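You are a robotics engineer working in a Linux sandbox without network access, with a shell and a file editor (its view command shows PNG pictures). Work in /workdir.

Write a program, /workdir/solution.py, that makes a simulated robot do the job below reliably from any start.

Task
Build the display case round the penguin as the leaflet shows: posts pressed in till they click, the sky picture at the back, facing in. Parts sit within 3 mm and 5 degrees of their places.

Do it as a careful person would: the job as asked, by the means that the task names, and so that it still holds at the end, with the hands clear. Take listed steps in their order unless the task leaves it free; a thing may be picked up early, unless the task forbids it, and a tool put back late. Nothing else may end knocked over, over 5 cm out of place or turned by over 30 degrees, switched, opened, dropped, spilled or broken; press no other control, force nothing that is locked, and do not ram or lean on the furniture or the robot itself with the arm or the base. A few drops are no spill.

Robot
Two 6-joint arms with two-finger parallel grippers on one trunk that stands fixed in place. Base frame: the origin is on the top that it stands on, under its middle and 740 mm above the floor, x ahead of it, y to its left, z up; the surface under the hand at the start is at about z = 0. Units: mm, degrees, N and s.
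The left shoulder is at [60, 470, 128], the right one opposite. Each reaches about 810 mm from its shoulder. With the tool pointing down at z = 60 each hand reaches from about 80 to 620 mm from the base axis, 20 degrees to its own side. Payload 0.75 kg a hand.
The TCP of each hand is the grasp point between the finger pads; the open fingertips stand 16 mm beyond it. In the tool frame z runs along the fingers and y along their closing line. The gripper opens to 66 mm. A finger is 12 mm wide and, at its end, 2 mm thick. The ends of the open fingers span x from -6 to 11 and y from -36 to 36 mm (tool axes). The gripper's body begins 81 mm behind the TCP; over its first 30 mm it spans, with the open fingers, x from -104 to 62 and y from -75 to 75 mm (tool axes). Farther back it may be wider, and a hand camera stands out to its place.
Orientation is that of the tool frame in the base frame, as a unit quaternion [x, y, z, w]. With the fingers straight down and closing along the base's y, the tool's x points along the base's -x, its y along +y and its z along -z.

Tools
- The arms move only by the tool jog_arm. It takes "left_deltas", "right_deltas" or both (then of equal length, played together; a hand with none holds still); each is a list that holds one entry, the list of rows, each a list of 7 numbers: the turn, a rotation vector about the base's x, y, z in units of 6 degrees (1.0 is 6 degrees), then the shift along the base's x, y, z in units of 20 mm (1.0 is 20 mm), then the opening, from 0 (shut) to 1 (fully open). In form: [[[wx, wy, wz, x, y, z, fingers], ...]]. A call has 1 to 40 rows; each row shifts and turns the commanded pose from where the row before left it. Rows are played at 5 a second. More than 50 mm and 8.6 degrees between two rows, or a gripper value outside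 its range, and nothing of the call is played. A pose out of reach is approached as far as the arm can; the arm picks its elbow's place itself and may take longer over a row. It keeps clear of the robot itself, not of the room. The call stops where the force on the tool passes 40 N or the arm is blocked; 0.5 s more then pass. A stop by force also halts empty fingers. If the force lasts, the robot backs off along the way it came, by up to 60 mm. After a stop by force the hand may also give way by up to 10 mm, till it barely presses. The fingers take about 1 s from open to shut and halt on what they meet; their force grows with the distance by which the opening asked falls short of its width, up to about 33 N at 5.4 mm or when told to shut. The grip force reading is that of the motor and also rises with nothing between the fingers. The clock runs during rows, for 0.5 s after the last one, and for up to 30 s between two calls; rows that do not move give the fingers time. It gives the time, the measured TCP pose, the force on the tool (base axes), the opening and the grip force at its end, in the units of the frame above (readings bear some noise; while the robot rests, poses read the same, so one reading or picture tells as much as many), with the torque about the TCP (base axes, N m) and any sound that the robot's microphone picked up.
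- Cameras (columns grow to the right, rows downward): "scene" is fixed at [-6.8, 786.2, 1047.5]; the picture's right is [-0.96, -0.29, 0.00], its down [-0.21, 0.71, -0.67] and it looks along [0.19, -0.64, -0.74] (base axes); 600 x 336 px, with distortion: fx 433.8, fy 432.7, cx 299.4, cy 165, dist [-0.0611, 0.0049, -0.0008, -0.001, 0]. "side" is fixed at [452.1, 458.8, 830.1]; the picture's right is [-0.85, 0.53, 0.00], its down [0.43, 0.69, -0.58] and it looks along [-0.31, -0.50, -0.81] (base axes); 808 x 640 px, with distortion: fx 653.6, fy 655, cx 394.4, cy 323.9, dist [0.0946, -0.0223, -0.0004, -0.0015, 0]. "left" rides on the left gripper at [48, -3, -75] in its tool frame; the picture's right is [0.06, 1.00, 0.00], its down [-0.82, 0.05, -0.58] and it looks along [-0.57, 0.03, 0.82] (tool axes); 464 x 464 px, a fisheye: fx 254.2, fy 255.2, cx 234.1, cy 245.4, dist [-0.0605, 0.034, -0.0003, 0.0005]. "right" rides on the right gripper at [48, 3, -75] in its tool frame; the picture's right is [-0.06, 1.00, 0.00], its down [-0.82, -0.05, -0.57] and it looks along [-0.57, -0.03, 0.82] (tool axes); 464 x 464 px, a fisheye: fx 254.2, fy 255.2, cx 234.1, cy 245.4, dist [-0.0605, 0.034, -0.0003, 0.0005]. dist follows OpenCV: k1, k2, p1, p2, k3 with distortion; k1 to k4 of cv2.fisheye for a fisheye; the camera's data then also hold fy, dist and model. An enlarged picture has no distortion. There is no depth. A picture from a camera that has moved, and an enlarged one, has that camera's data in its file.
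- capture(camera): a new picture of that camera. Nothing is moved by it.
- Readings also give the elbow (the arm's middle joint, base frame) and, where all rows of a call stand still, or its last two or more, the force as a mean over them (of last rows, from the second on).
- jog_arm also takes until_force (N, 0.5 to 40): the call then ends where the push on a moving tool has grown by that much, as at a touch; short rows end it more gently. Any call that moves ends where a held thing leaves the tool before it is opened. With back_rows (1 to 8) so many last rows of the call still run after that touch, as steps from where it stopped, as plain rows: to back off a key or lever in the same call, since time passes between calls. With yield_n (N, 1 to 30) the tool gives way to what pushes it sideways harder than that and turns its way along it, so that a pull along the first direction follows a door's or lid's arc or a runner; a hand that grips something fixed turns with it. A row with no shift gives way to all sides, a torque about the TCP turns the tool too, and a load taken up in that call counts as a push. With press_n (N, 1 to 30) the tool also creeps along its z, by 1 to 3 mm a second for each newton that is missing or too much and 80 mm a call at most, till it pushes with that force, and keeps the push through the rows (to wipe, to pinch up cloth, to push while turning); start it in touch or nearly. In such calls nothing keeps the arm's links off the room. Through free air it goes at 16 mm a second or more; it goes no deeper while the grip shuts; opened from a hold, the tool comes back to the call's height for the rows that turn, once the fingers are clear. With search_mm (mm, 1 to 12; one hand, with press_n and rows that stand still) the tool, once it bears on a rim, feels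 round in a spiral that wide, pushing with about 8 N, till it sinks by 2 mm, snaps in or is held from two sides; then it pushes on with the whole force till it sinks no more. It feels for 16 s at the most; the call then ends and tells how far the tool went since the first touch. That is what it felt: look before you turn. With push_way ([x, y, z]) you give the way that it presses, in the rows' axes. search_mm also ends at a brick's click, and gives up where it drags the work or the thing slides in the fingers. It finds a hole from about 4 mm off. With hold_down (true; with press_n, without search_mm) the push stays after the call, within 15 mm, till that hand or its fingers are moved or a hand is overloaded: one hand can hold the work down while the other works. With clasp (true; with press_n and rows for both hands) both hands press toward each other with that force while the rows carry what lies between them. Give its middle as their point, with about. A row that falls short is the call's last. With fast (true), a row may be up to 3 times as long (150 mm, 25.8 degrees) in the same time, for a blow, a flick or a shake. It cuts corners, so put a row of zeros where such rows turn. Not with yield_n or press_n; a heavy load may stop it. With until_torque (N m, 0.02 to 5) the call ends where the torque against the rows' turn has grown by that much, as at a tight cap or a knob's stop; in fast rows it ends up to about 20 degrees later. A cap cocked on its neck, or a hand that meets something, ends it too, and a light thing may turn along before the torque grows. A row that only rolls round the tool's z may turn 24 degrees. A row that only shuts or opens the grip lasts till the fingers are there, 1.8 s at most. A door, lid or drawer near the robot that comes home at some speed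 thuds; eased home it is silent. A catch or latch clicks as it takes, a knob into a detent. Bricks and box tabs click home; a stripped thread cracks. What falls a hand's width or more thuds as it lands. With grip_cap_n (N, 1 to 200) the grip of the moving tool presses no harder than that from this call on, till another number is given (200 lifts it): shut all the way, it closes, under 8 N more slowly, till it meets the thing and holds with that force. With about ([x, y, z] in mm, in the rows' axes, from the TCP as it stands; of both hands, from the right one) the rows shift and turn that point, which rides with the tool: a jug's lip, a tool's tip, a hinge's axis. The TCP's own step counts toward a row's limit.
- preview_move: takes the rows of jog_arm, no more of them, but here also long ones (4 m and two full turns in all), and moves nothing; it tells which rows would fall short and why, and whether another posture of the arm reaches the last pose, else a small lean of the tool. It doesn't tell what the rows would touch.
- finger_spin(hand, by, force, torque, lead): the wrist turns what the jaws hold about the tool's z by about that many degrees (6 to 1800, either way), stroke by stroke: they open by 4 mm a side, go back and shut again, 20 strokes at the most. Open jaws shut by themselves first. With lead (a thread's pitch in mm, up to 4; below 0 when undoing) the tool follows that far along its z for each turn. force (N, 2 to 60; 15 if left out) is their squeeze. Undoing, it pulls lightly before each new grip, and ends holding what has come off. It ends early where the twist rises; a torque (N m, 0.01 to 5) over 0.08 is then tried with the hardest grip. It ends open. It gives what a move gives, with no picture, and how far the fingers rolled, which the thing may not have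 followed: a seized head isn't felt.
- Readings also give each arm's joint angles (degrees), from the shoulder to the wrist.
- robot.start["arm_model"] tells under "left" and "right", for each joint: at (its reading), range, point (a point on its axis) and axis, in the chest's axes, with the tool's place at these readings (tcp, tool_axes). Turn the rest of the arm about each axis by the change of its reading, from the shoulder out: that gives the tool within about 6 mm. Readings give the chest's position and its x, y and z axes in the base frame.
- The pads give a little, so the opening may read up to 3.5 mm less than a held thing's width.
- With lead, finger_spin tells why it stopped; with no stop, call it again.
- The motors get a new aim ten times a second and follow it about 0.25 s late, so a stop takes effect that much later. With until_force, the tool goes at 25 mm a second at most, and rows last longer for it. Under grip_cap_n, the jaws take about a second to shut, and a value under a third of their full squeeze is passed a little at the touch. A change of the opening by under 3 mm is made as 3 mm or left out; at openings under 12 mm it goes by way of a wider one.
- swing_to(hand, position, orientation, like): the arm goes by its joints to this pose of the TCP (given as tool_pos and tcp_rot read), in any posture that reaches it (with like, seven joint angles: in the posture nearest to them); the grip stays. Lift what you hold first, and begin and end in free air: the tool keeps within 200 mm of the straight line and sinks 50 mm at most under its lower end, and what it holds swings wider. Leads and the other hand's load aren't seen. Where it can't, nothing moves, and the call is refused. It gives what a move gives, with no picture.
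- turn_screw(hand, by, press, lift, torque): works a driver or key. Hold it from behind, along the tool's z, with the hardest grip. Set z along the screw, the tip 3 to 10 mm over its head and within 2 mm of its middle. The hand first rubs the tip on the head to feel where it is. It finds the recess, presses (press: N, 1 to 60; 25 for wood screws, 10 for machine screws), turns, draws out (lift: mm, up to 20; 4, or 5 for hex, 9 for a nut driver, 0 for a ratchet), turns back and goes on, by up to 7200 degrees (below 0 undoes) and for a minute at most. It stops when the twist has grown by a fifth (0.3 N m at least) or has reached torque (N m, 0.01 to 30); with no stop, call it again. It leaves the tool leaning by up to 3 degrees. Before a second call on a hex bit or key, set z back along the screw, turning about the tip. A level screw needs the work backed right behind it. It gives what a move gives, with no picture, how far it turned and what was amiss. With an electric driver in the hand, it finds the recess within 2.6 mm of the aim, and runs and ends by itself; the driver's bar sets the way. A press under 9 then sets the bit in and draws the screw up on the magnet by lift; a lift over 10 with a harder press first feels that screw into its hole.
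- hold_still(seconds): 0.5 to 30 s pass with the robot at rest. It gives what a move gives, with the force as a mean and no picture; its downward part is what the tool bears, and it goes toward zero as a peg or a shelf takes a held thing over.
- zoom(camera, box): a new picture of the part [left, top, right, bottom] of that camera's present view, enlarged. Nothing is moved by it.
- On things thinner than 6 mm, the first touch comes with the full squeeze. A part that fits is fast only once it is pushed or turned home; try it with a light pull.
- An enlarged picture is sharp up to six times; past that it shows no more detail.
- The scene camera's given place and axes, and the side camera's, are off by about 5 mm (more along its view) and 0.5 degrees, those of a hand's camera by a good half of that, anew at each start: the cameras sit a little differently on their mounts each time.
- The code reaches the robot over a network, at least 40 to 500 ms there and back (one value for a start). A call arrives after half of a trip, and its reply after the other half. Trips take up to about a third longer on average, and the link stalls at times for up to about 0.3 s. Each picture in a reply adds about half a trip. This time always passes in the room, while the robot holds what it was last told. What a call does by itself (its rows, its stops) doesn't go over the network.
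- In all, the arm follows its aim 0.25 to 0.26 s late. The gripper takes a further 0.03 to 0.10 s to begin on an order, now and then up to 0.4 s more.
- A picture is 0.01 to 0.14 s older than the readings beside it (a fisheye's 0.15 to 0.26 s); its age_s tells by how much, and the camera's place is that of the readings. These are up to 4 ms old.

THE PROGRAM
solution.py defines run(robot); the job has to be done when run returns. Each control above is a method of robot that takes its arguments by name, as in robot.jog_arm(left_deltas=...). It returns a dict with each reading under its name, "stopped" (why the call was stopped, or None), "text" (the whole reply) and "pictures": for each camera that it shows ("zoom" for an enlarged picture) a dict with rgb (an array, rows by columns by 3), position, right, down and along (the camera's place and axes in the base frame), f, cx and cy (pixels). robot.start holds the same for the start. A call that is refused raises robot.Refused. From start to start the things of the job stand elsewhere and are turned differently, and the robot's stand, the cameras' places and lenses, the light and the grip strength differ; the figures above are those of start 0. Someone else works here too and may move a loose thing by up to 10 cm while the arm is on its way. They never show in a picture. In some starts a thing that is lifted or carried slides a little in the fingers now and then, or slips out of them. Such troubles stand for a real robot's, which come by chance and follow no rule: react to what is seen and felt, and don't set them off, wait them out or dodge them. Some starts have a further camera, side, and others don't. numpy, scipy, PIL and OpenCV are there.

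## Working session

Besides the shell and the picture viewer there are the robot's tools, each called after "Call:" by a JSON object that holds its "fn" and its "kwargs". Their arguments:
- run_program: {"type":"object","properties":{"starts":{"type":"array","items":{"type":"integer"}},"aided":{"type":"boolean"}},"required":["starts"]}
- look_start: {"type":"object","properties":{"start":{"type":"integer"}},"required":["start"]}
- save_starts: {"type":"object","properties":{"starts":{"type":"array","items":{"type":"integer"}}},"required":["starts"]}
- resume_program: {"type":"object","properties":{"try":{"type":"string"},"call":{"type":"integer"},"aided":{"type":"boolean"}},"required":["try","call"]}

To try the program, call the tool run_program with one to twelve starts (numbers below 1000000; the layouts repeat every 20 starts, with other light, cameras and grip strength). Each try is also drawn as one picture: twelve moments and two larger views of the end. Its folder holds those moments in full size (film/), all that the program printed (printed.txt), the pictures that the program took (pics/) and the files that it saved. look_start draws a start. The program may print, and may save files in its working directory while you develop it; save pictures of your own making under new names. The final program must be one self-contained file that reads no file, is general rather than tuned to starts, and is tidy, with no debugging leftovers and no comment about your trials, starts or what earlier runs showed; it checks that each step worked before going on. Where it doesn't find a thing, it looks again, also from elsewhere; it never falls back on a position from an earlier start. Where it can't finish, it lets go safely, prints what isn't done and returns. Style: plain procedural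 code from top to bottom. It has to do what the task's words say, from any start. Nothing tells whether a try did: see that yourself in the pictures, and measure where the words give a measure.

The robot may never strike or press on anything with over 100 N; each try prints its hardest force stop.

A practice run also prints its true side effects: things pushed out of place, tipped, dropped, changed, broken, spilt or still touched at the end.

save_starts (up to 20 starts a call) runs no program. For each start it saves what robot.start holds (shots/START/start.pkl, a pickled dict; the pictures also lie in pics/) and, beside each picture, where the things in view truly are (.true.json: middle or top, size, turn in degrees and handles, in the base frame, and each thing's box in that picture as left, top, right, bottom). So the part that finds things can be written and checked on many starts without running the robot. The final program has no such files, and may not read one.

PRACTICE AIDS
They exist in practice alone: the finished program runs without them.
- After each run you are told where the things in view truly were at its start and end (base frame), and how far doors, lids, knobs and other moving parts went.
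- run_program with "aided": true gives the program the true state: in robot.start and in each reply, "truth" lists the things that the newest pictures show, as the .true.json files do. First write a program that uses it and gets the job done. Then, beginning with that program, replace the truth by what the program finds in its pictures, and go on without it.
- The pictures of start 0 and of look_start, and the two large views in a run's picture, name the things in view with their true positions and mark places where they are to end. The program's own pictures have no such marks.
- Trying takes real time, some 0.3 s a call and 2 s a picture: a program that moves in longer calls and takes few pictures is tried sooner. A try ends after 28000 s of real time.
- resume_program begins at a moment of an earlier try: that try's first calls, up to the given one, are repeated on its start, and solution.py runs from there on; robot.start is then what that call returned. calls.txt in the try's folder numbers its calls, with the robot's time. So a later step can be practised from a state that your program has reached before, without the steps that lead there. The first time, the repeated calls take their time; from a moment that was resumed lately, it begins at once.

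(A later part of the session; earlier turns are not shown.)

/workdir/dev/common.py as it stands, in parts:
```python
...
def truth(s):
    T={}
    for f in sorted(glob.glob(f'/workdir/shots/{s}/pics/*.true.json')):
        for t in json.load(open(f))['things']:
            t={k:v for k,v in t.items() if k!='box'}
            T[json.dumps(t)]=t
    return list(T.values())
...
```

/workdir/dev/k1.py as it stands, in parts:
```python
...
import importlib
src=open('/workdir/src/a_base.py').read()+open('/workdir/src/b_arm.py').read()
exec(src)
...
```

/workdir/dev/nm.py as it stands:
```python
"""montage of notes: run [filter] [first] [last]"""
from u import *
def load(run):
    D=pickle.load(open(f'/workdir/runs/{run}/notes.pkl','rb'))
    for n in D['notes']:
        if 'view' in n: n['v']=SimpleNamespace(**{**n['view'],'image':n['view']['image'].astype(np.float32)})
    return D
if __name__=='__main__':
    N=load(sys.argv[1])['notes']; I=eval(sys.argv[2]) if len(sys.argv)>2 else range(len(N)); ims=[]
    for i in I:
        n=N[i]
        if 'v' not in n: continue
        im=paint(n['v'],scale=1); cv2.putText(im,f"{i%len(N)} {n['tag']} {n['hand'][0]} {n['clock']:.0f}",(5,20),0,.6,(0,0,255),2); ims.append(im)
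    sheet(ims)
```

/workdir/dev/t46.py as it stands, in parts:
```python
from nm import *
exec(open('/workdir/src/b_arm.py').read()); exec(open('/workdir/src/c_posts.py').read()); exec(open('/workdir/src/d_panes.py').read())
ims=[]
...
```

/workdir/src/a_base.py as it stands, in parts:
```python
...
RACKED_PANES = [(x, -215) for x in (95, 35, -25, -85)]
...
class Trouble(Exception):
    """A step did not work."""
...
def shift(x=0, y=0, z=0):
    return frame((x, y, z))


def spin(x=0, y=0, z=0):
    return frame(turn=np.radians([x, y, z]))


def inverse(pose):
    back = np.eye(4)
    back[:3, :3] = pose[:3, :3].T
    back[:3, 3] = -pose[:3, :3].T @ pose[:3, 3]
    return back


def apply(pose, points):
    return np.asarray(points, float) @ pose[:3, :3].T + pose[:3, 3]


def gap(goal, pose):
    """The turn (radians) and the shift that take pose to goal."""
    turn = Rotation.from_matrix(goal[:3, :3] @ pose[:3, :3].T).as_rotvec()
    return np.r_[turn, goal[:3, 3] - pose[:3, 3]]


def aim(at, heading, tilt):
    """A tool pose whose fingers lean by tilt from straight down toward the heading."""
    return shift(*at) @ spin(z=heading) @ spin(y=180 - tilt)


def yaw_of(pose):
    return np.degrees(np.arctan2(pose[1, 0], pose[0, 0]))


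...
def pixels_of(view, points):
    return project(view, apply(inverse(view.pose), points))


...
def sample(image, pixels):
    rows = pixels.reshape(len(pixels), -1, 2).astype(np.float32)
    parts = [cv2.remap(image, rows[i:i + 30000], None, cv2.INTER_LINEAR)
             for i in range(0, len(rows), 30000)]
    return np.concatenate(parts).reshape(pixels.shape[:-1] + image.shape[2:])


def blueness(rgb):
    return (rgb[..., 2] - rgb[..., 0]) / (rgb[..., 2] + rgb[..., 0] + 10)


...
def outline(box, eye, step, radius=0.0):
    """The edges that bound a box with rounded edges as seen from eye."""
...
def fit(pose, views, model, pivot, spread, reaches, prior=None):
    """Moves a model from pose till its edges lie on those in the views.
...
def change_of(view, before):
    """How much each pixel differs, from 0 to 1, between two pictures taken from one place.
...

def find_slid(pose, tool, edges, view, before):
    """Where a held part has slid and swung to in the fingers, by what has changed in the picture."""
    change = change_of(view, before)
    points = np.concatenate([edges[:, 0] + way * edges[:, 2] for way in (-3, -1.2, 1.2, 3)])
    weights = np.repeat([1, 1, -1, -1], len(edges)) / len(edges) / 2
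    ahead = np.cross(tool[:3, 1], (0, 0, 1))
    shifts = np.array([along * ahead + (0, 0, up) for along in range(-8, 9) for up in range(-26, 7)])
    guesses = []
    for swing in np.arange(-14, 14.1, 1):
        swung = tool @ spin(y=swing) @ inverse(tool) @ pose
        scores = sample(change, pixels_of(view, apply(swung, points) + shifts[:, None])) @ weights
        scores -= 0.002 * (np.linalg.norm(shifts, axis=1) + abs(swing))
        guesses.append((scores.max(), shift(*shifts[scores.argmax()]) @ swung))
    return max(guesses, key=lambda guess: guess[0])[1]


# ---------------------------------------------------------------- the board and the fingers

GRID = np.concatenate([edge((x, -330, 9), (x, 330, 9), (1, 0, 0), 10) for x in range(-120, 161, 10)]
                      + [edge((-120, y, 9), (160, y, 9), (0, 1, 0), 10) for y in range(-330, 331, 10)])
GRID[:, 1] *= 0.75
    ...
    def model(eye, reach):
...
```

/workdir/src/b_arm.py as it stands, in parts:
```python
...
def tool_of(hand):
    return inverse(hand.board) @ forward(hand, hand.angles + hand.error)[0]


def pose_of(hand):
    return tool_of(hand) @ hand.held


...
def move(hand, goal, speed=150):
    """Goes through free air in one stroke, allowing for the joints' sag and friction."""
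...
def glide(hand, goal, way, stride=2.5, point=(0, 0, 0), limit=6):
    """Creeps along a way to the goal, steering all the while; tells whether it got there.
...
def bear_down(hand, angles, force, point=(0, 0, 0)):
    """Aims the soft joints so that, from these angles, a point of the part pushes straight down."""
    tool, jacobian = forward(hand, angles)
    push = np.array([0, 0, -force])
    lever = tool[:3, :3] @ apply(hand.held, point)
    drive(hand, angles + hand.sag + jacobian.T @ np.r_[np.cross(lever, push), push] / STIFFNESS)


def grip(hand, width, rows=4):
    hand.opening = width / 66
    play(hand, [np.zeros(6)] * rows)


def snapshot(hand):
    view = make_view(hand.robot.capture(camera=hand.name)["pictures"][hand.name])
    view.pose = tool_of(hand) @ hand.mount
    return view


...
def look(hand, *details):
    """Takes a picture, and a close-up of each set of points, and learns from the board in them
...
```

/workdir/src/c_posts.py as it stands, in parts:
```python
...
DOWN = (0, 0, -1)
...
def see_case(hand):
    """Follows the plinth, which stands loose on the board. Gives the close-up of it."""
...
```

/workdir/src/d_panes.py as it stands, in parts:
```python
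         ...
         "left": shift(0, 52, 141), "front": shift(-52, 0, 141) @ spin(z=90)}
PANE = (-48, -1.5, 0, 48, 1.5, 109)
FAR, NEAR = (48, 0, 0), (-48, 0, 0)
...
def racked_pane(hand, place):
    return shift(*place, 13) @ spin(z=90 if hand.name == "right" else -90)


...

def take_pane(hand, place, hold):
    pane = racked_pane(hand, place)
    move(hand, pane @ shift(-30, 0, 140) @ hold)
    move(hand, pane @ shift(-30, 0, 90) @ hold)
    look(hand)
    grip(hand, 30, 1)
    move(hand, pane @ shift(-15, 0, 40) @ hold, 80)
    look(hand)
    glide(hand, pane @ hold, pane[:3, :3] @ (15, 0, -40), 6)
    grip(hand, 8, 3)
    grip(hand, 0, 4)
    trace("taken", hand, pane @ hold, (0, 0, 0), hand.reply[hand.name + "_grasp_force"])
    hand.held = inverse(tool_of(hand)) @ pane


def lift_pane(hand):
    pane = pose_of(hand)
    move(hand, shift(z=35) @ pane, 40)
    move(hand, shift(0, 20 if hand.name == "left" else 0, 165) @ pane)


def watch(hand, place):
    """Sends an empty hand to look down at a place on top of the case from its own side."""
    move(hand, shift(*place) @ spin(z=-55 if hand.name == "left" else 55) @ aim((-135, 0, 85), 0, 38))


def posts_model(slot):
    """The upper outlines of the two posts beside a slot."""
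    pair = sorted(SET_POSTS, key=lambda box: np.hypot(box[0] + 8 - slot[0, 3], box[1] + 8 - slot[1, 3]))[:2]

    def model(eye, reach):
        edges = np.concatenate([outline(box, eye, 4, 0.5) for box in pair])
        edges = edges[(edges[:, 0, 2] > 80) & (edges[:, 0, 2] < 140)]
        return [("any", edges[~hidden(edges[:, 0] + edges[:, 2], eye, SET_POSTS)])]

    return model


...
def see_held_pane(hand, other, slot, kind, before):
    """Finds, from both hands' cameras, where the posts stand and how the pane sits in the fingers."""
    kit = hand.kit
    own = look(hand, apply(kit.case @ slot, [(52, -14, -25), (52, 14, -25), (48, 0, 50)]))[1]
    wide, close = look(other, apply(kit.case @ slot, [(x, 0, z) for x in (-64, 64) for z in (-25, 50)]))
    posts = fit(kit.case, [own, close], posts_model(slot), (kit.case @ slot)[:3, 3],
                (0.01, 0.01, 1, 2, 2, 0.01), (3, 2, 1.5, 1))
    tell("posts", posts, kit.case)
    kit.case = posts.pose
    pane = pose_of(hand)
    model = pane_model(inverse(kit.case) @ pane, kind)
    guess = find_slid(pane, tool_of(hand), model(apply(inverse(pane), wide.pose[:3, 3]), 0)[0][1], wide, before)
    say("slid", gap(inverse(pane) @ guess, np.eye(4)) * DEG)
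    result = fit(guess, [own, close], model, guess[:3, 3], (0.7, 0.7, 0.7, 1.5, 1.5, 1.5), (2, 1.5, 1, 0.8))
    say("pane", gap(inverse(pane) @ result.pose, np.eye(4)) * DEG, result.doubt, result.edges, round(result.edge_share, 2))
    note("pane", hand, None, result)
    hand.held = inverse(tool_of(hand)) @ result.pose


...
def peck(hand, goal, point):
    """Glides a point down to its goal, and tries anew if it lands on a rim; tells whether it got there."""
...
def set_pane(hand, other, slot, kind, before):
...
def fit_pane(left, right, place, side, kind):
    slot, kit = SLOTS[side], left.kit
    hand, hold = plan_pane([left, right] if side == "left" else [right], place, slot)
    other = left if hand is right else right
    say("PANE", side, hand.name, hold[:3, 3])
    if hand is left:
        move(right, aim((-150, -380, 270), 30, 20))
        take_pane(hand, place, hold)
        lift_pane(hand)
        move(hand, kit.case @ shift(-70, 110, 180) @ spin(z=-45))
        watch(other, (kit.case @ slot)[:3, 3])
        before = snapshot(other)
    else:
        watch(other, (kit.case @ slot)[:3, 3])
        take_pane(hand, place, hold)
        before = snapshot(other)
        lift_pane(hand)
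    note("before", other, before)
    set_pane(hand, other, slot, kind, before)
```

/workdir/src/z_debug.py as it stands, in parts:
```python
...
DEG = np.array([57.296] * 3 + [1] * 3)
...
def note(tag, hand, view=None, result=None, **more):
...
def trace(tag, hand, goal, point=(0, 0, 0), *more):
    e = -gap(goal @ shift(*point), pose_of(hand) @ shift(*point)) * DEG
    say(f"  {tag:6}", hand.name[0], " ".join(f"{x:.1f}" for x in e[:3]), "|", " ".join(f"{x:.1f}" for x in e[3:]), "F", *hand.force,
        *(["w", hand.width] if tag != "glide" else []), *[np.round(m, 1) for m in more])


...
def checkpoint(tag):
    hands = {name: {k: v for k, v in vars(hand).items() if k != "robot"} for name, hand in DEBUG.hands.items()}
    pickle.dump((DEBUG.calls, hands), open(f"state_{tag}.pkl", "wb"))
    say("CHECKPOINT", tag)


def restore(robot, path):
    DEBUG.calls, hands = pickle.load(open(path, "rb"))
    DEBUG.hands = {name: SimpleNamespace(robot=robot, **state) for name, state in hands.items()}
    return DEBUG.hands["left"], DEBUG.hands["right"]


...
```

View /workdir/dev/t.png

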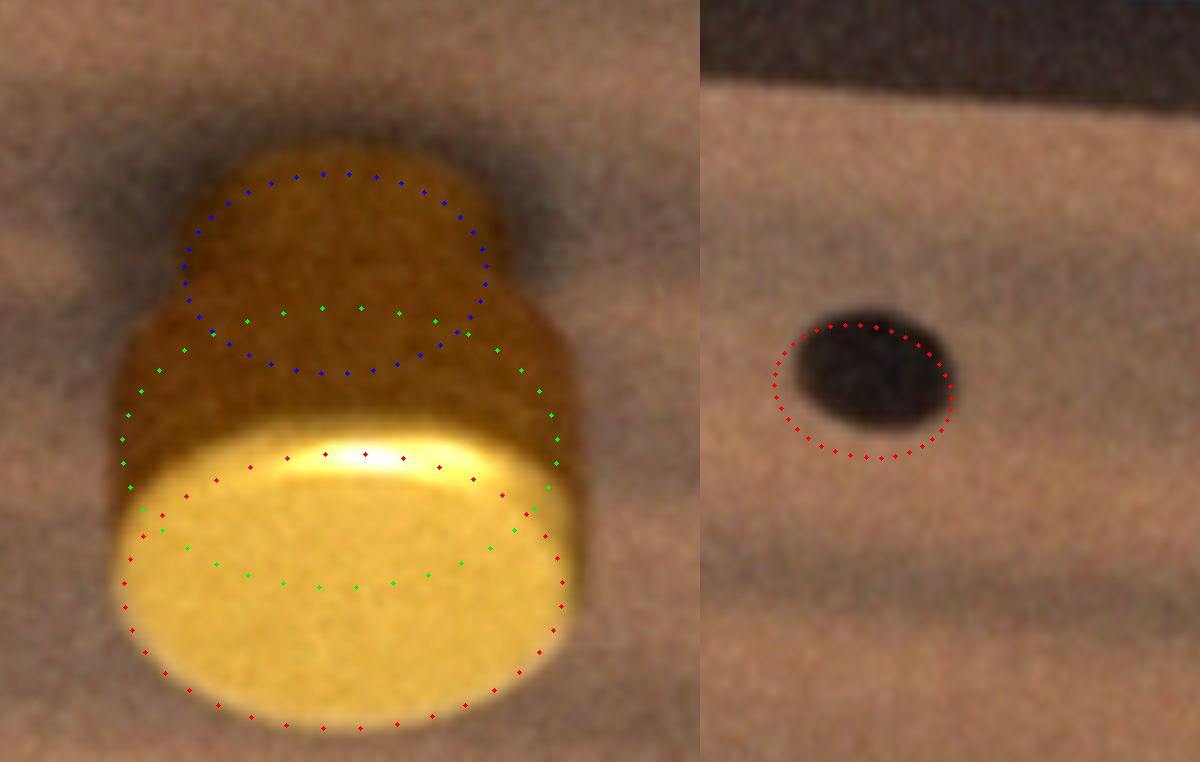

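```bash
cd /workdir/dev; python3 -c "
from common import *
for s in (0,3,6,9,16,17,18): print([ (t['centre'],t['tilt'],t['foot_top_z']) for t in truth(s) if t['name']=='case lid'])"
cd /workdir/src; python3 - <<'E'
s=open('a_base.py').read()
s=s.replace('''def find_slid(pose, tool, edges, view, before):
    """Where a held part has slid and swung to in the fingers, by what has changed in the picture."""
    change = change_of(view, before)
''','''def find_slid(pose, tool, model, view, earlier):
    """Where a held part has slid and swung to in the fingers, by what is new since the earlier views."""
    change = np.min([change_of(view, before) for before in earlier], axis=0)
    edges = model(apply(inverse(pose), view.pose[:3, 3]), 0)[0][1]
''')
s=s.replace('''

# ---------------------------------------------------------------- the board and the fingers
''','''

def square_guesses(view, height, count):
    """The likeliest poses of a walnut square, 132 mm wide, whose top is at this height."""
    steps = np.arange(-450.0, 451, 3)
    grid = np.stack(np.meshgrid(steps, steps, [0], indexing="ij"), -1)[:, :, 0]
    image = cv2.GaussianBlur(view.image, (0, 0), 0.8)
    guesses = []
    for yaw in range(-44, 45, 4):
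        plane = shift(*view.pose[:2, 3], height) @ spin(z=yaw)
        red, green, blue = np.moveaxis(sample(image, pixels_of(view, apply(plane, grid))), 2, 0)
        brown = np.clip((red - green) / (red + green + 20) / 0.06, 0, 1)
        scores = 2 * cv2.blur(brown, (40, 40))
        for axis, line in ((0, (42, 1)), (1, (1, 42))):
            for side in (1, -1):
                rise = np.tanh(3 * np.log((np.roll(blue, -2 * side, axis) + 20) / (blue + 20))) * brown
                scores += np.roll(cv2.blur(rise, line), -21 * side, axis)
        for _ in range(count):
            best = np.unravel_index(scores.argmax(), scores.shape)
            guesses.append((scores[best], plane @ shift(*grid[best])))
            scores[np.linalg.norm(grid - grid[best], axis=2) < 60] = 0
    chosen = []
    for _, pose in sorted(guesses, key=lambda guess: -guess[0]):
        if all(np.linalg.norm(gap(pose, other)[3:]) > 30 for other in chosen):
            chosen.append(pose)
    return chosen[:count]


# ---------------------------------------------------------------- the board and the fingers
''')
open('a_base.py','w').write(s)

s=open('d_panes.py').read()
s=s.replace('''def take_pane(hand, place, hold):
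    pane = racked_pane(hand, place)
    move(hand, pane @ shift(-30, 0, 140) @ hold)
    move(hand, pane @ shift(-30, 0, 90) @ hold)
''','''def take_pane(hand, place, hold):
    pane = racked_pane(hand, place)
    move(hand, pane @ shift(-70 if hand.name == "left" else -30, 0, 130) @ hold)
    move(hand, pane @ shift(-35, 0, 85) @ hold)
''')
s=s.replace('''shift(0, 20 if hand.name == "left" else 0, 165)''','''shift(0, 75 if hand.name == "left" else 0, 165)''')
a=s.index('def watch('); b=s.index('def posts_model(')
s=s[:a]+'''def watch(hand, place, heading):
    """Sends an empty hand to look down at a place on top of the case from its own side."""
    move(hand, shift(*place) @ spin(z=-heading if hand.name == "left" else heading) @ aim((-135, 0, 85), 0, 38))


'''+s[b:]
s=s.replace('''find_slid(pane, tool_of(hand), model(apply(inverse(pane), wide.pose[:3, 3]), 0)[0][1], wide, before)''','''find_slid(pane, tool_of(hand), model, wide, before)''')
a=s.index('    if hand is left:\n        move(right')
s=s[:a]+'''    if hand is left:
        move(right, aim((60, -380, 260), 45, 10))
        take_pane(hand, place, hold)
        lift_pane(hand)
        move(hand, kit.case @ shift(-100, 120, 180) @ spin(z=-45))
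        watch(other, (kit.case @ slot)[:3, 3], WATCHED_FROM[side])
        before = [snapshot(other)]
    else:
        watch(other, (kit.case @ slot)[:3, 3], WATCHED_FROM[side])
        before = [snapshot(other)]
        take_pane(hand, place, hold)
        before.append(snapshot(other))
        lift_pane(hand)
    for view in before:
        note("before", other, view)
    set_pane(hand, other, slot, kind, before)
'''
s=s.replace('''PANE = (-48''','''WATCHED_FROM = {"back": 42, "right": 65, "left": 65, "front": 128}
PANE = (-48''')
open('d_panes.py','w').write(s)
E
cat > e_lid.py <<'E'


# ---------------------------------------------------------------- the lid
# The lid's frame has its origin in the middle of its underside.

LID = (-66, -66, 0, 66, 66, 8)
LID_HOLD = aim((0, 0, 21.5), -55, 30) @ shift(-1, 0, -8)
LID_SEAT = shift(z=141)


def lid_model(eye, reach):
    return [("walnut", outline(LID, eye, 6, 0.3))]


def fit_lid(guess, view):
    """The lid's pose if it lies at about guess, with its brass knob; else None."""
    result = fit(guess, [view], lid_model, guess[:3, 3], (1.5, 1.5, 4, 6, 6, 1.5), (10, 6, 4, 2.5, 1.5))
    knob = sample(view.image, pixels_of(view, apply(result.pose, [(x, y, 25) for x in (-4, 0, 4) for y in (-4, 0, 4)])))
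    tell("lid", result, guess)
    say("knob", np.median(blueness(knob)), result.pose[:3, 3], yaw_of(result.pose))
    if result.edges < 40 or np.median(blueness(knob)) > -0.35:
        return None
    return result.pose @ spin(z=-90 * round((yaw_of(result.pose) - 5) / 90))


def find_lid(hand):
    for y in (255, 160, 330):
        move(hand, aim((-50, y, 250), -90, 0))
        view = look(hand)[0]
        for guess in square_guesses(view, 17, 3):
            lid = fit_lid(guess @ shift(z=-8), view)
            if lid is not None:
                return lid
    raise Trouble("the lid is not to be seen")


def take_lid(hand):
    lid = find_lid(hand)
    move(hand, lid @ shift(-12, 16, 100) @ LID_HOLD)
    lid = fit_lid(lid, look(hand)[0])
    grip(hand, 48, 1)
    move(hand, lid @ shift(-9, 12, 36) @ LID_HOLD, 80)
    try:
        fit_lid(lid, look(hand)[0])
    except Trouble:
        say("no low look")
    glide(hand, lid @ LID_HOLD, lid[:3, :3] @ (9, -12, -36), 6)
    grip(hand, 20, 4)
    grip(hand, 0, 3)
    trace("taken", hand, lid @ LID_HOLD, (0, 0, 0), hand.reply[hand.name + "_grasp_force"])
    hand.held = inverse(tool_of(hand)) @ lid
    move(hand, shift(z=30) @ lid, 40)
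    move(hand, shift(*lid[:2, 3], 185) @ spin(z=yaw_of(lid)))


def see_held_lid(hand, other, before):
    kit = hand.kit
    try:
        own = look(hand)
    except Trouble:
        say("no own look")
        own = []
    wide, close = look(other, apply(kit.case, [(x, y, z) for x in (-70, 70) for y in (-70, 70) for z in (110, 180)]))
    lid = pose_of(hand)
    guess = find_slid(lid, tool_of(hand), lid_model, wide, before)
    say("slid", gap(inverse(lid) @ guess, np.eye(4)) * DEG)
    result = fit(guess, [close], lid_model, guess[:3, 3], (2, 2, 2, 3, 3, 3), (5, 3, 2, 1.2, 0.8))
    say("lid", gap(inverse(lid) @ result.pose, np.eye(4)) * DEG, result.doubt, result.edges, round(result.edge_share, 2))
    note("lid", hand, None, result)
    hand.held = inverse(tool_of(hand)) @ result.pose


def fit_the_lid(left, right):
    kit = left.kit
    watch(right, apply(kit.case, (-15, -30, 141)), 65)
    see_case(right)
    take_lid(left)
    before = [snapshot(right)]
    note("before", right, before[0])
    move(left, kit.case @ LID_SEAT @ shift(z=40))
    for attempt in range(4):
        move(left, kit.case @ LID_SEAT @ shift(z=34), 60)
        see_held_lid(left, right, before)
        glide(left, kit.case @ LID_SEAT @ shift(z=16), DOWN, 3)
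        see_held_lid(left, right, before)
        checkpoint("lidhover")
        if peck(left, kit.case @ LID_SEAT @ shift(z=3), (0, 0, 0)):
            break
    glide(left, kit.case @ LID_SEAT @ shift(z=-3), DOWN, 1.6, limit=5)
    bear_down(left, left.angles, 0)
    left.held = np.eye(4)
    grip(left, 40, 4)
    move(left, shift(-10, 15, 60) @ pose_of(left), 80)
    look(right, apply(kit.case, [(x, y, z) for x in (-70, 70) for y in (-70, 70) for z in (110, 180)]))
E
cat > x5.py <<'E'


def job(robot):
    left, right = restore(robot, '/workdir/runs/019_start15/state_back.pkl')
    fit_pane(left, right, RACKED_PANES[3], "left", "tinted")
    checkpoint("left")
    fit_pane(left, right, RACKED_PANES[1], "right", "tinted")
    checkpoint("right")
    fit_pane(left, right, RACKED_PANES[2], "front", "tinted")
    checkpoint("front")
    move(left, aim((0, 255, 250), -90, 10))
    fit_the_lid(left, right)
E
python3 - <<'E'
s=open('/workdir/src/d_panes.py').read()
s=s.replace('''        watch(other, (kit.case @ slot)[:3, 3], WATCHED_FROM[side])
        before = [snapshot(other)]
        take_pane(hand, place, hold)
''','''        if other.left_slot:
            move(hand, aim((0, -260, 260), 70, 30))
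        watch(other, (kit.case @ slot)[:3, 3], WATCHED_FROM[side])
        before = [snapshot(other)]
        take_pane(hand, place, hold)
''').replace("if other.left_slot:","if side == \"right\":")
open('/workdir/src/d_panes.py','w').write(s)
E
cat a_base.py b_arm.py c_posts.py d_panes.py e_lid.py z_debug.py x5.py > ../solution.py
cd ../dev; cat > t48.py <<'E'
from nm import *
for f in ('b_arm','c_posts','d_panes','e_lid'): exec(open(f'/workdir/src/{f}.py').read())
say=print
def tell(tag,r,g): print(tag,gap(r.pose,g)*DEG,r.doubt,r.edges,r.edge_share)
N=load('022_start15')['notes']
for i in (18,23):
    t=time.time(); G=square_guesses(N[i]['v'],17,3); print(time.time()-t)
    for g in G: print(g[:3,3],yaw_of(g),fit_lid(g@shift(z=-8),N[i]['v']) is not None)
for i in (20,6):
    print([(g[:3,3],round(yaw_of(g))) for g in square_guesses(N[i]['v'],31,3)])
E
python3 t48.py
```

```text
[([154.0, 174.0, 22.0], 0, [9.0, 35.0])]
[([152.0, 248.0, 22.0], 0, [9.0, 35.0])]
[([147.0, 248.0, 22.0], 0, [9.0, 35.0])]
[([137.0, 234.0, 21.0], 5, [0.0, 43.0])]
[([148.0, 215.0, 22.0], 0, [9.0, 35.0])]
[([189.0, 229.0, 21.0], 6, [0.0, 43.0])]
[([151.0, 177.0, 22.0], 0, [9.0, 35.0])]
0.3430485725402832
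lid [-0.61 -0.36  1.47  1.25  6.48 -1.23] [0.21 0.29 0.19 0.16 0.62 0.56] 82 0.9111111111111111
knob -0.47552758 [-27.66 255.83   7.77] -10.529963578359856
[-28.91 249.34  17.  ] -12.0 True
lid [-0.24  0.15  0.14 -1.25 -0.29  0.17] [1.08 0.91 1.2  1.85 2.3  1.38] 33 0.38372093023255816
knob -0.26474488 [-437.94  244.14    9.17] 0.1428896493139813
[-436.69  244.43   17.  ] 0.0 False
lid [-1.22  2.44  2.65  2.32  4.9  -0.36] [0.3  0.55 0.36 0.56 1.23 1.06] 35 0.3888888888888889
knob -0.23410217 [ 28.26 247.59   8.64] -1.3724333279221226
[ 25.93 242.69  17.  ] -4.0 False
0.32637739181518555
lid [ 0.53 -0.69 -0.6  -3.94 -1.82 -0.13] [0.88 0.64 0.97 1.89 2.25 1.32] 38 0.475
knob -0.25921848 [-437.02  227.88    8.87] -0.6016516145266743
[-433.08  229.7    17.  ] 0.0 False
lid [-1.01  0.01  1.72 -0.31  5.38 -1.37] [0.22 0.3  0.2  0.16 0.64 0.53] 78 0.8666666666666667
knob -0.4891843 [-27.91 255.56   7.63] -10.280732787775824
[-27.6  250.17  17.  ] -12.0 True
lid [-1.34  4.72  2.    5.29  0.92  0.56] [0.24 0.48 0.35 0.39 1.17 0.93] 39 0.43333333333333335
knob -0.2432995 [ 29.06 244.29   9.56] -2.0602986485511097
[ 23.77 243.38  17.  ] -4.0 False
[(array([-267.17, -402.44,   31.  ]), 32), (array([-8.98,  8.67, 31.  ]), 0), (array([-238.49, -390.11,   31.  ]), 36)]
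[(array([-229.87, -392.89,   31.  ]), 36), (array([-3.62,  6.41, 31.  ]), 0), (array([-204.74, -371.07,   31.  ]), -40)]
```

```bash
cd /workdir/src; sed -i 's/(1.5, 1.5, 4, 6, 6, 1.5), (10, 6, 4, 2.5, 1.5))/(3, 3, 4, 8, 8, 2), (12, 8, 5, 3, 2, 1.5))/' e_lid.py; cat a_base.py b_arm.py c_posts.py d_panes.py e_lid.py z_debug.py x5.py > ../solution.py
```

```text
(no output)
```

Call:
{"fn": "resume_program", "kwargs": {"try": "019_start15", "call": 289}}

```text
start 15: the program ran to its end; ended at 797 s after 462 calls; force stops 0; side effects: none; picture: runs/023_start15/film.png
truly, at the start (base frame, mm): sky pane middle [370.0, -215.0, 68.0], turned -90.0 degrees; clear pane middle [310.0, -215.0, 68.0], turned -90.0 degrees; clear pane middle [250.0, -215.0, 68.0], turned -90.0 degrees; clear pane middle [190.0, -215.0, 68.0], turned -90.0 degrees; case lid middle [247.0, 255.0, 22.0], turned -10.0 degrees; grooved corner post middle [355.0, 290.0, 75.0], turned -90.0 degrees; grooved corner post middle [355.0, 235.0, 75.0], turned -90.0 degrees; grooved corner post middle [355.0, 180.0, 75.0], turned -90.0 degrees; grooved corner post middle [355.0, 125.0, 75.0], turned -90.0 degrees; penguin plinth middle [275.0, 0.0, 54.0], turned -90.0 degrees; blue work board middle [295.0, 0.0, 16.0], turned -90.0 degrees; display case leaflet middle [590.0, 2.0, 133.0], turned -89.0 degrees; clay doughnut middle [240.0, 580.0, 9.0], turned 90.0 degrees
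truly, at the end (base frame, mm): sky pane middle [326.0, 2.0, 86.0], turned -89.0 degrees; clear pane middle [275.0, -51.0, 86.0], turned -179.0 degrees; clear pane middle [223.0, 2.0, 86.0], turned -89.0 degrees; clear pane middle [275.0, 54.0, 86.0], turned 0.0 degrees; case lid middle [275.0, 0.0, 161.0], turned 2.0 degrees; grooved corner post middle [327.0, -50.0, 83.0], turned -89.0 degrees; grooved corner post middle [223.0, -51.0, 83.0], turned -89.0 degrees; grooved corner post middle [222.0, 53.0, 83.0], turned -90.0 degrees; grooved corner post middle [326.0, 54.0, 83.0], turned -90.0 degrees; penguin plinth middle [275.0, 2.0, 54.0], turned -89.0 degrees; blue work board middle [295.0, 0.0, 16.0], turned -90.0 degrees; display case leaflet middle [590.0, 2.0, 133.0], turned -89.0 degrees
```

```bash
cd /workdir/dev; ./sv 023_start15 | head -120
```

```text
 289 0 n-1 PANE left left [ 0. 0. 103.6]
 308 346 n1 taken l -0.1 -0.1 -0.2 | 0.1 -0.8 0.2 F -0.5 3.0 1.6 w 2.0 29.9
 320 362 n7 posts [ 0. 0. -0.3 -0.43 0.41 -0. ] doubt [0.01 0.01 0.14 0.05 0.13 0.01] e 64 0.83
 320 362 n7 slid [-0. -1. -0. 5.01 0.01 -2.79]
 320 362 n7 pane [-0.2 -1.15 -0.1 4.78 0.32 -2.35] [0.13 0.09 0.09 0.07 0.07 0.05] 68 0.96
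 331 370 n12 posts [ 0. 0. 0.06 0.12 -0.07 -0. ] doubt [0.01 0.01 0.14 0.05 0.13 0.01] e 65 0.83
 331 370 n12 slid [-0. 0. -0. -1.07 -0. 0.92]
 331 370 n12 pane [ 0.34 -0.38 0.14 -1.11 -0.03 -1.59] [0.16 0.09 0.15 0.08 0.12 0.08] 71 0.92
 367 406 n13 seated l -0.1 -0.7 -0.5 | 1.3 -0.7 0.0 F 0.1 -2.7 3.6 w 2.0
 371 413 n13 CHECKPOINT left
 371 413 n13 PANE right right [ 0. 0. 90.1]
 392 438 n15 taken r 0.1 0.1 0.1 | 0.0 0.9 -0.7 F -0.9 -1.4 3.1 w 2.0 29.8
 402 448 n22 posts [-0. 0. 0.45 0.08 -0.05 -0. ] doubt [0.01 0.01 0.14 0.05 0.13 0.01] e 63 0.83
 402 448 n22 slid [ 0. -1. -0. 1.83 0.01 -3.99]
 402 448 n22 pane [ 0.31 -1.28 -0.25 1.96 0.63 -3.34] [0.22 0.13 0.22 0.1 0.17 0.1 ] 56 0.77
 414 457 n27 posts [ 0. -0. -0.05 0. 0.13 0. ] doubt [0.01 0.01 0.14 0.05 0.13 0.01] e 66 0.85
 414 457 n27 slid [-0.01 1. -0. -0.69 -0.01 1.09]
 414 457 n27 pane [ 0.14 0.72 -1.03 -0.05 0.91 1.07] [0.16 0.1 0.18 0.1 0.17 0.11] 69 0.9
 451 495 n28 seated r 0.2 -0.6 0.4 | 1.3 0.4 1.4 F -0.4 6.3 4.6 w 2.0
 455 501 n28 CHECKPOINT right
 455 501 n28 PANE front right [ 0. 0. 90.1]
 474 525 n30 taken r -0.0 0.1 0.1 | 0.1 -0.4 -0.8 F 1.1 -1.2 3.7 w 2.0 30.3
 484 534 n37 posts [-0. -0. 0.42 -0.5 -0.72 0. ] doubt [0.01 0.01 0.04 0.05 0.07 0.01] e 73 1.00
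 484 534 n37 slid [ 0. -1. -0. -0.44 -0. -0.14]
 484 534 n37 pane [-0. -0.05 0.17 -1.43 0.03 -0.19] [0.11 0.22 0.07 0.06 0.1 0.06] 59 0.95
 496 543 n42 posts [ 0. 0. 0.09 -0.16 -0.14 -0. ] doubt [0.01 0.01 0.04 0.05 0.07 0.01] e 68 0.96
 496 543 n42 slid [ 0. -0. -0. -0.92 0. -1.07]
 496 543 n42 pane [ 0.3 0.09 0.04 -0.68 0.04 -0.88] [0.1 0.13 0.06 0.06 0.09 0.07] 70 0.97
 528 576 n43 seated r 0.3 0.6 -0.1 | -1.3 0.8 1.1 F 1.0 -0.1 5.5 w 2.0
 532 582 n43 CHECKPOINT front
 536 587 n45 case [-0. -0. -0.58 0.34 0.76 -0. ] doubt [0.01 0.01 0.08 0.1 0.08 0.01] e 32 0.58
 538 588 n46 lid [ 1.32 1.91 -2.54 1.34 -0.34 3.6 ] doubt [0.72 0.53 0.13 0.13 0.14 0.61] e 70 0.80
 538 588 n46 knob -0.52629375 [-28.04 256.46 12.6 ] -10.519807648228948
 540 592 n47 lid [-2.4 -0.31 -0.72 -0.51 2.03 -2.08] doubt [0.24 0.22 0.15 0.16 0.14 0.25] e 62 0.78
 540 592 n47 knob -0.52114 [-28.56 258.49 10.53] -11.305187693303665
 543 595 n48 lid [ 0.65 -1.41 1.08 0.55 -2.06 -2.21] doubt [0.14 0.13 0.1 0.08 0.12 0.15] e 60 0.71
 543 595 n48 knob -0.51481074 [-28. 256.44 8.31] -10.218995331599999
 554 608 n48 taken l 0.1 -0.0 0.2 | -0.3 0.0 -0.3 F -0.5 0.0 -0.3 w 20.6 28.8
 560 616 n50 no own look
 562 616 n52 slid [-1.63 -1.15 -0. -0. -0.01 -0.88]
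 562 616 n52 lid [ 0.76 -2.51 1.23 2.01 -0.6 -2.77] [0.08 0.08 0.08 0.12 0.42 0.16] 72 0.8
 570 625 n54 no own look
 572 625 n56 slid [-0. 0. 0. -0.56 0.83 0. ]
 572 625 n56 lid [ 0.02 0.06 0.04 -0.02 0.13 -0.75] [0.07 0.08 0.08 0.12 0.39 0.17] 76 0.84
 572 625 n57 CHECKPOINT lidhover
 582 637 n57 peck
 590 644 n57 peck
 600 654 n57 peck
 604 658 n58 no own look
 606 658 n60 slid [-0. -0. 0. -0.56 0.83 1. ]
 606 658 n60 lid [ 0.42 0.07 0.2 -0.19 0.64 1.08] [0.08 0.08 0.09 0.13 0.47 0.16] 71 0.79
 617 669 n62 no own look
 619 669 n64 slid [-0. -0. -0. -0.55 0.83 -1. ]
 619 669 n64 lid [ 0.06 -0.02 0.1 -0.16 -0.67 -1.04] [0.07 0.08 0.08 0.12 0.41 0.17] 74 0.82
 619 669 n65 CHECKPOINT lidhover
 626 678 n65 peck
 638 690 n65 peck
 647 699 n65 peck
 651 702 n66 no own look
 653 702 n68 slid [ 0. -0. 0. -0.55 0.84 1. ]
 653 702 n68 lid [-0.09 -0.05 0.48 -0.37 0.05 1.48] [0.08 0.08 0.09 0.13 0.46 0.16] 71 0.79
 662 712 n70 no own look
 664 712 n72 slid [-0. -0. 0. 0. -0. -1.]
 664 712 n72 lid [-0.09 -0.04 0.01 0.56 -0. -1.35] [0.07 0.08 0.08 0.12 0.4 0.18] 75 0.83
 664 712 n73 CHECKPOINT lidhover
 671 721 n73 peck
 679 728 n73 peck
 691 740 n73 peck
 695 744 n74 no own look
 697 744 n76 slid [ 0. -0. -0. -0.01 0.01 1. ]
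 697 744 n76 lid [ 0.31 0.17 1.18 -0.03 0.4 0.92] [0.08 0.08 0.09 0.13 0.47 0.16] 71 0.79
 707 754 n78 no own look
 709 754 n80 slid [ 0. -0. -0. -0.53 0.85 -1. ]
 709 754 n80 lid [ 0.04 0.05 -0.09 -0.54 -0.36 -0.89] [0.07 0.08 0.08 0.12 0.39 0.17] 76 0.84
 709 754 n81 CHECKPOINT lidhover
 718 765 n81 peck
 729 776 n81 peck
 739 786 n81 peck
```

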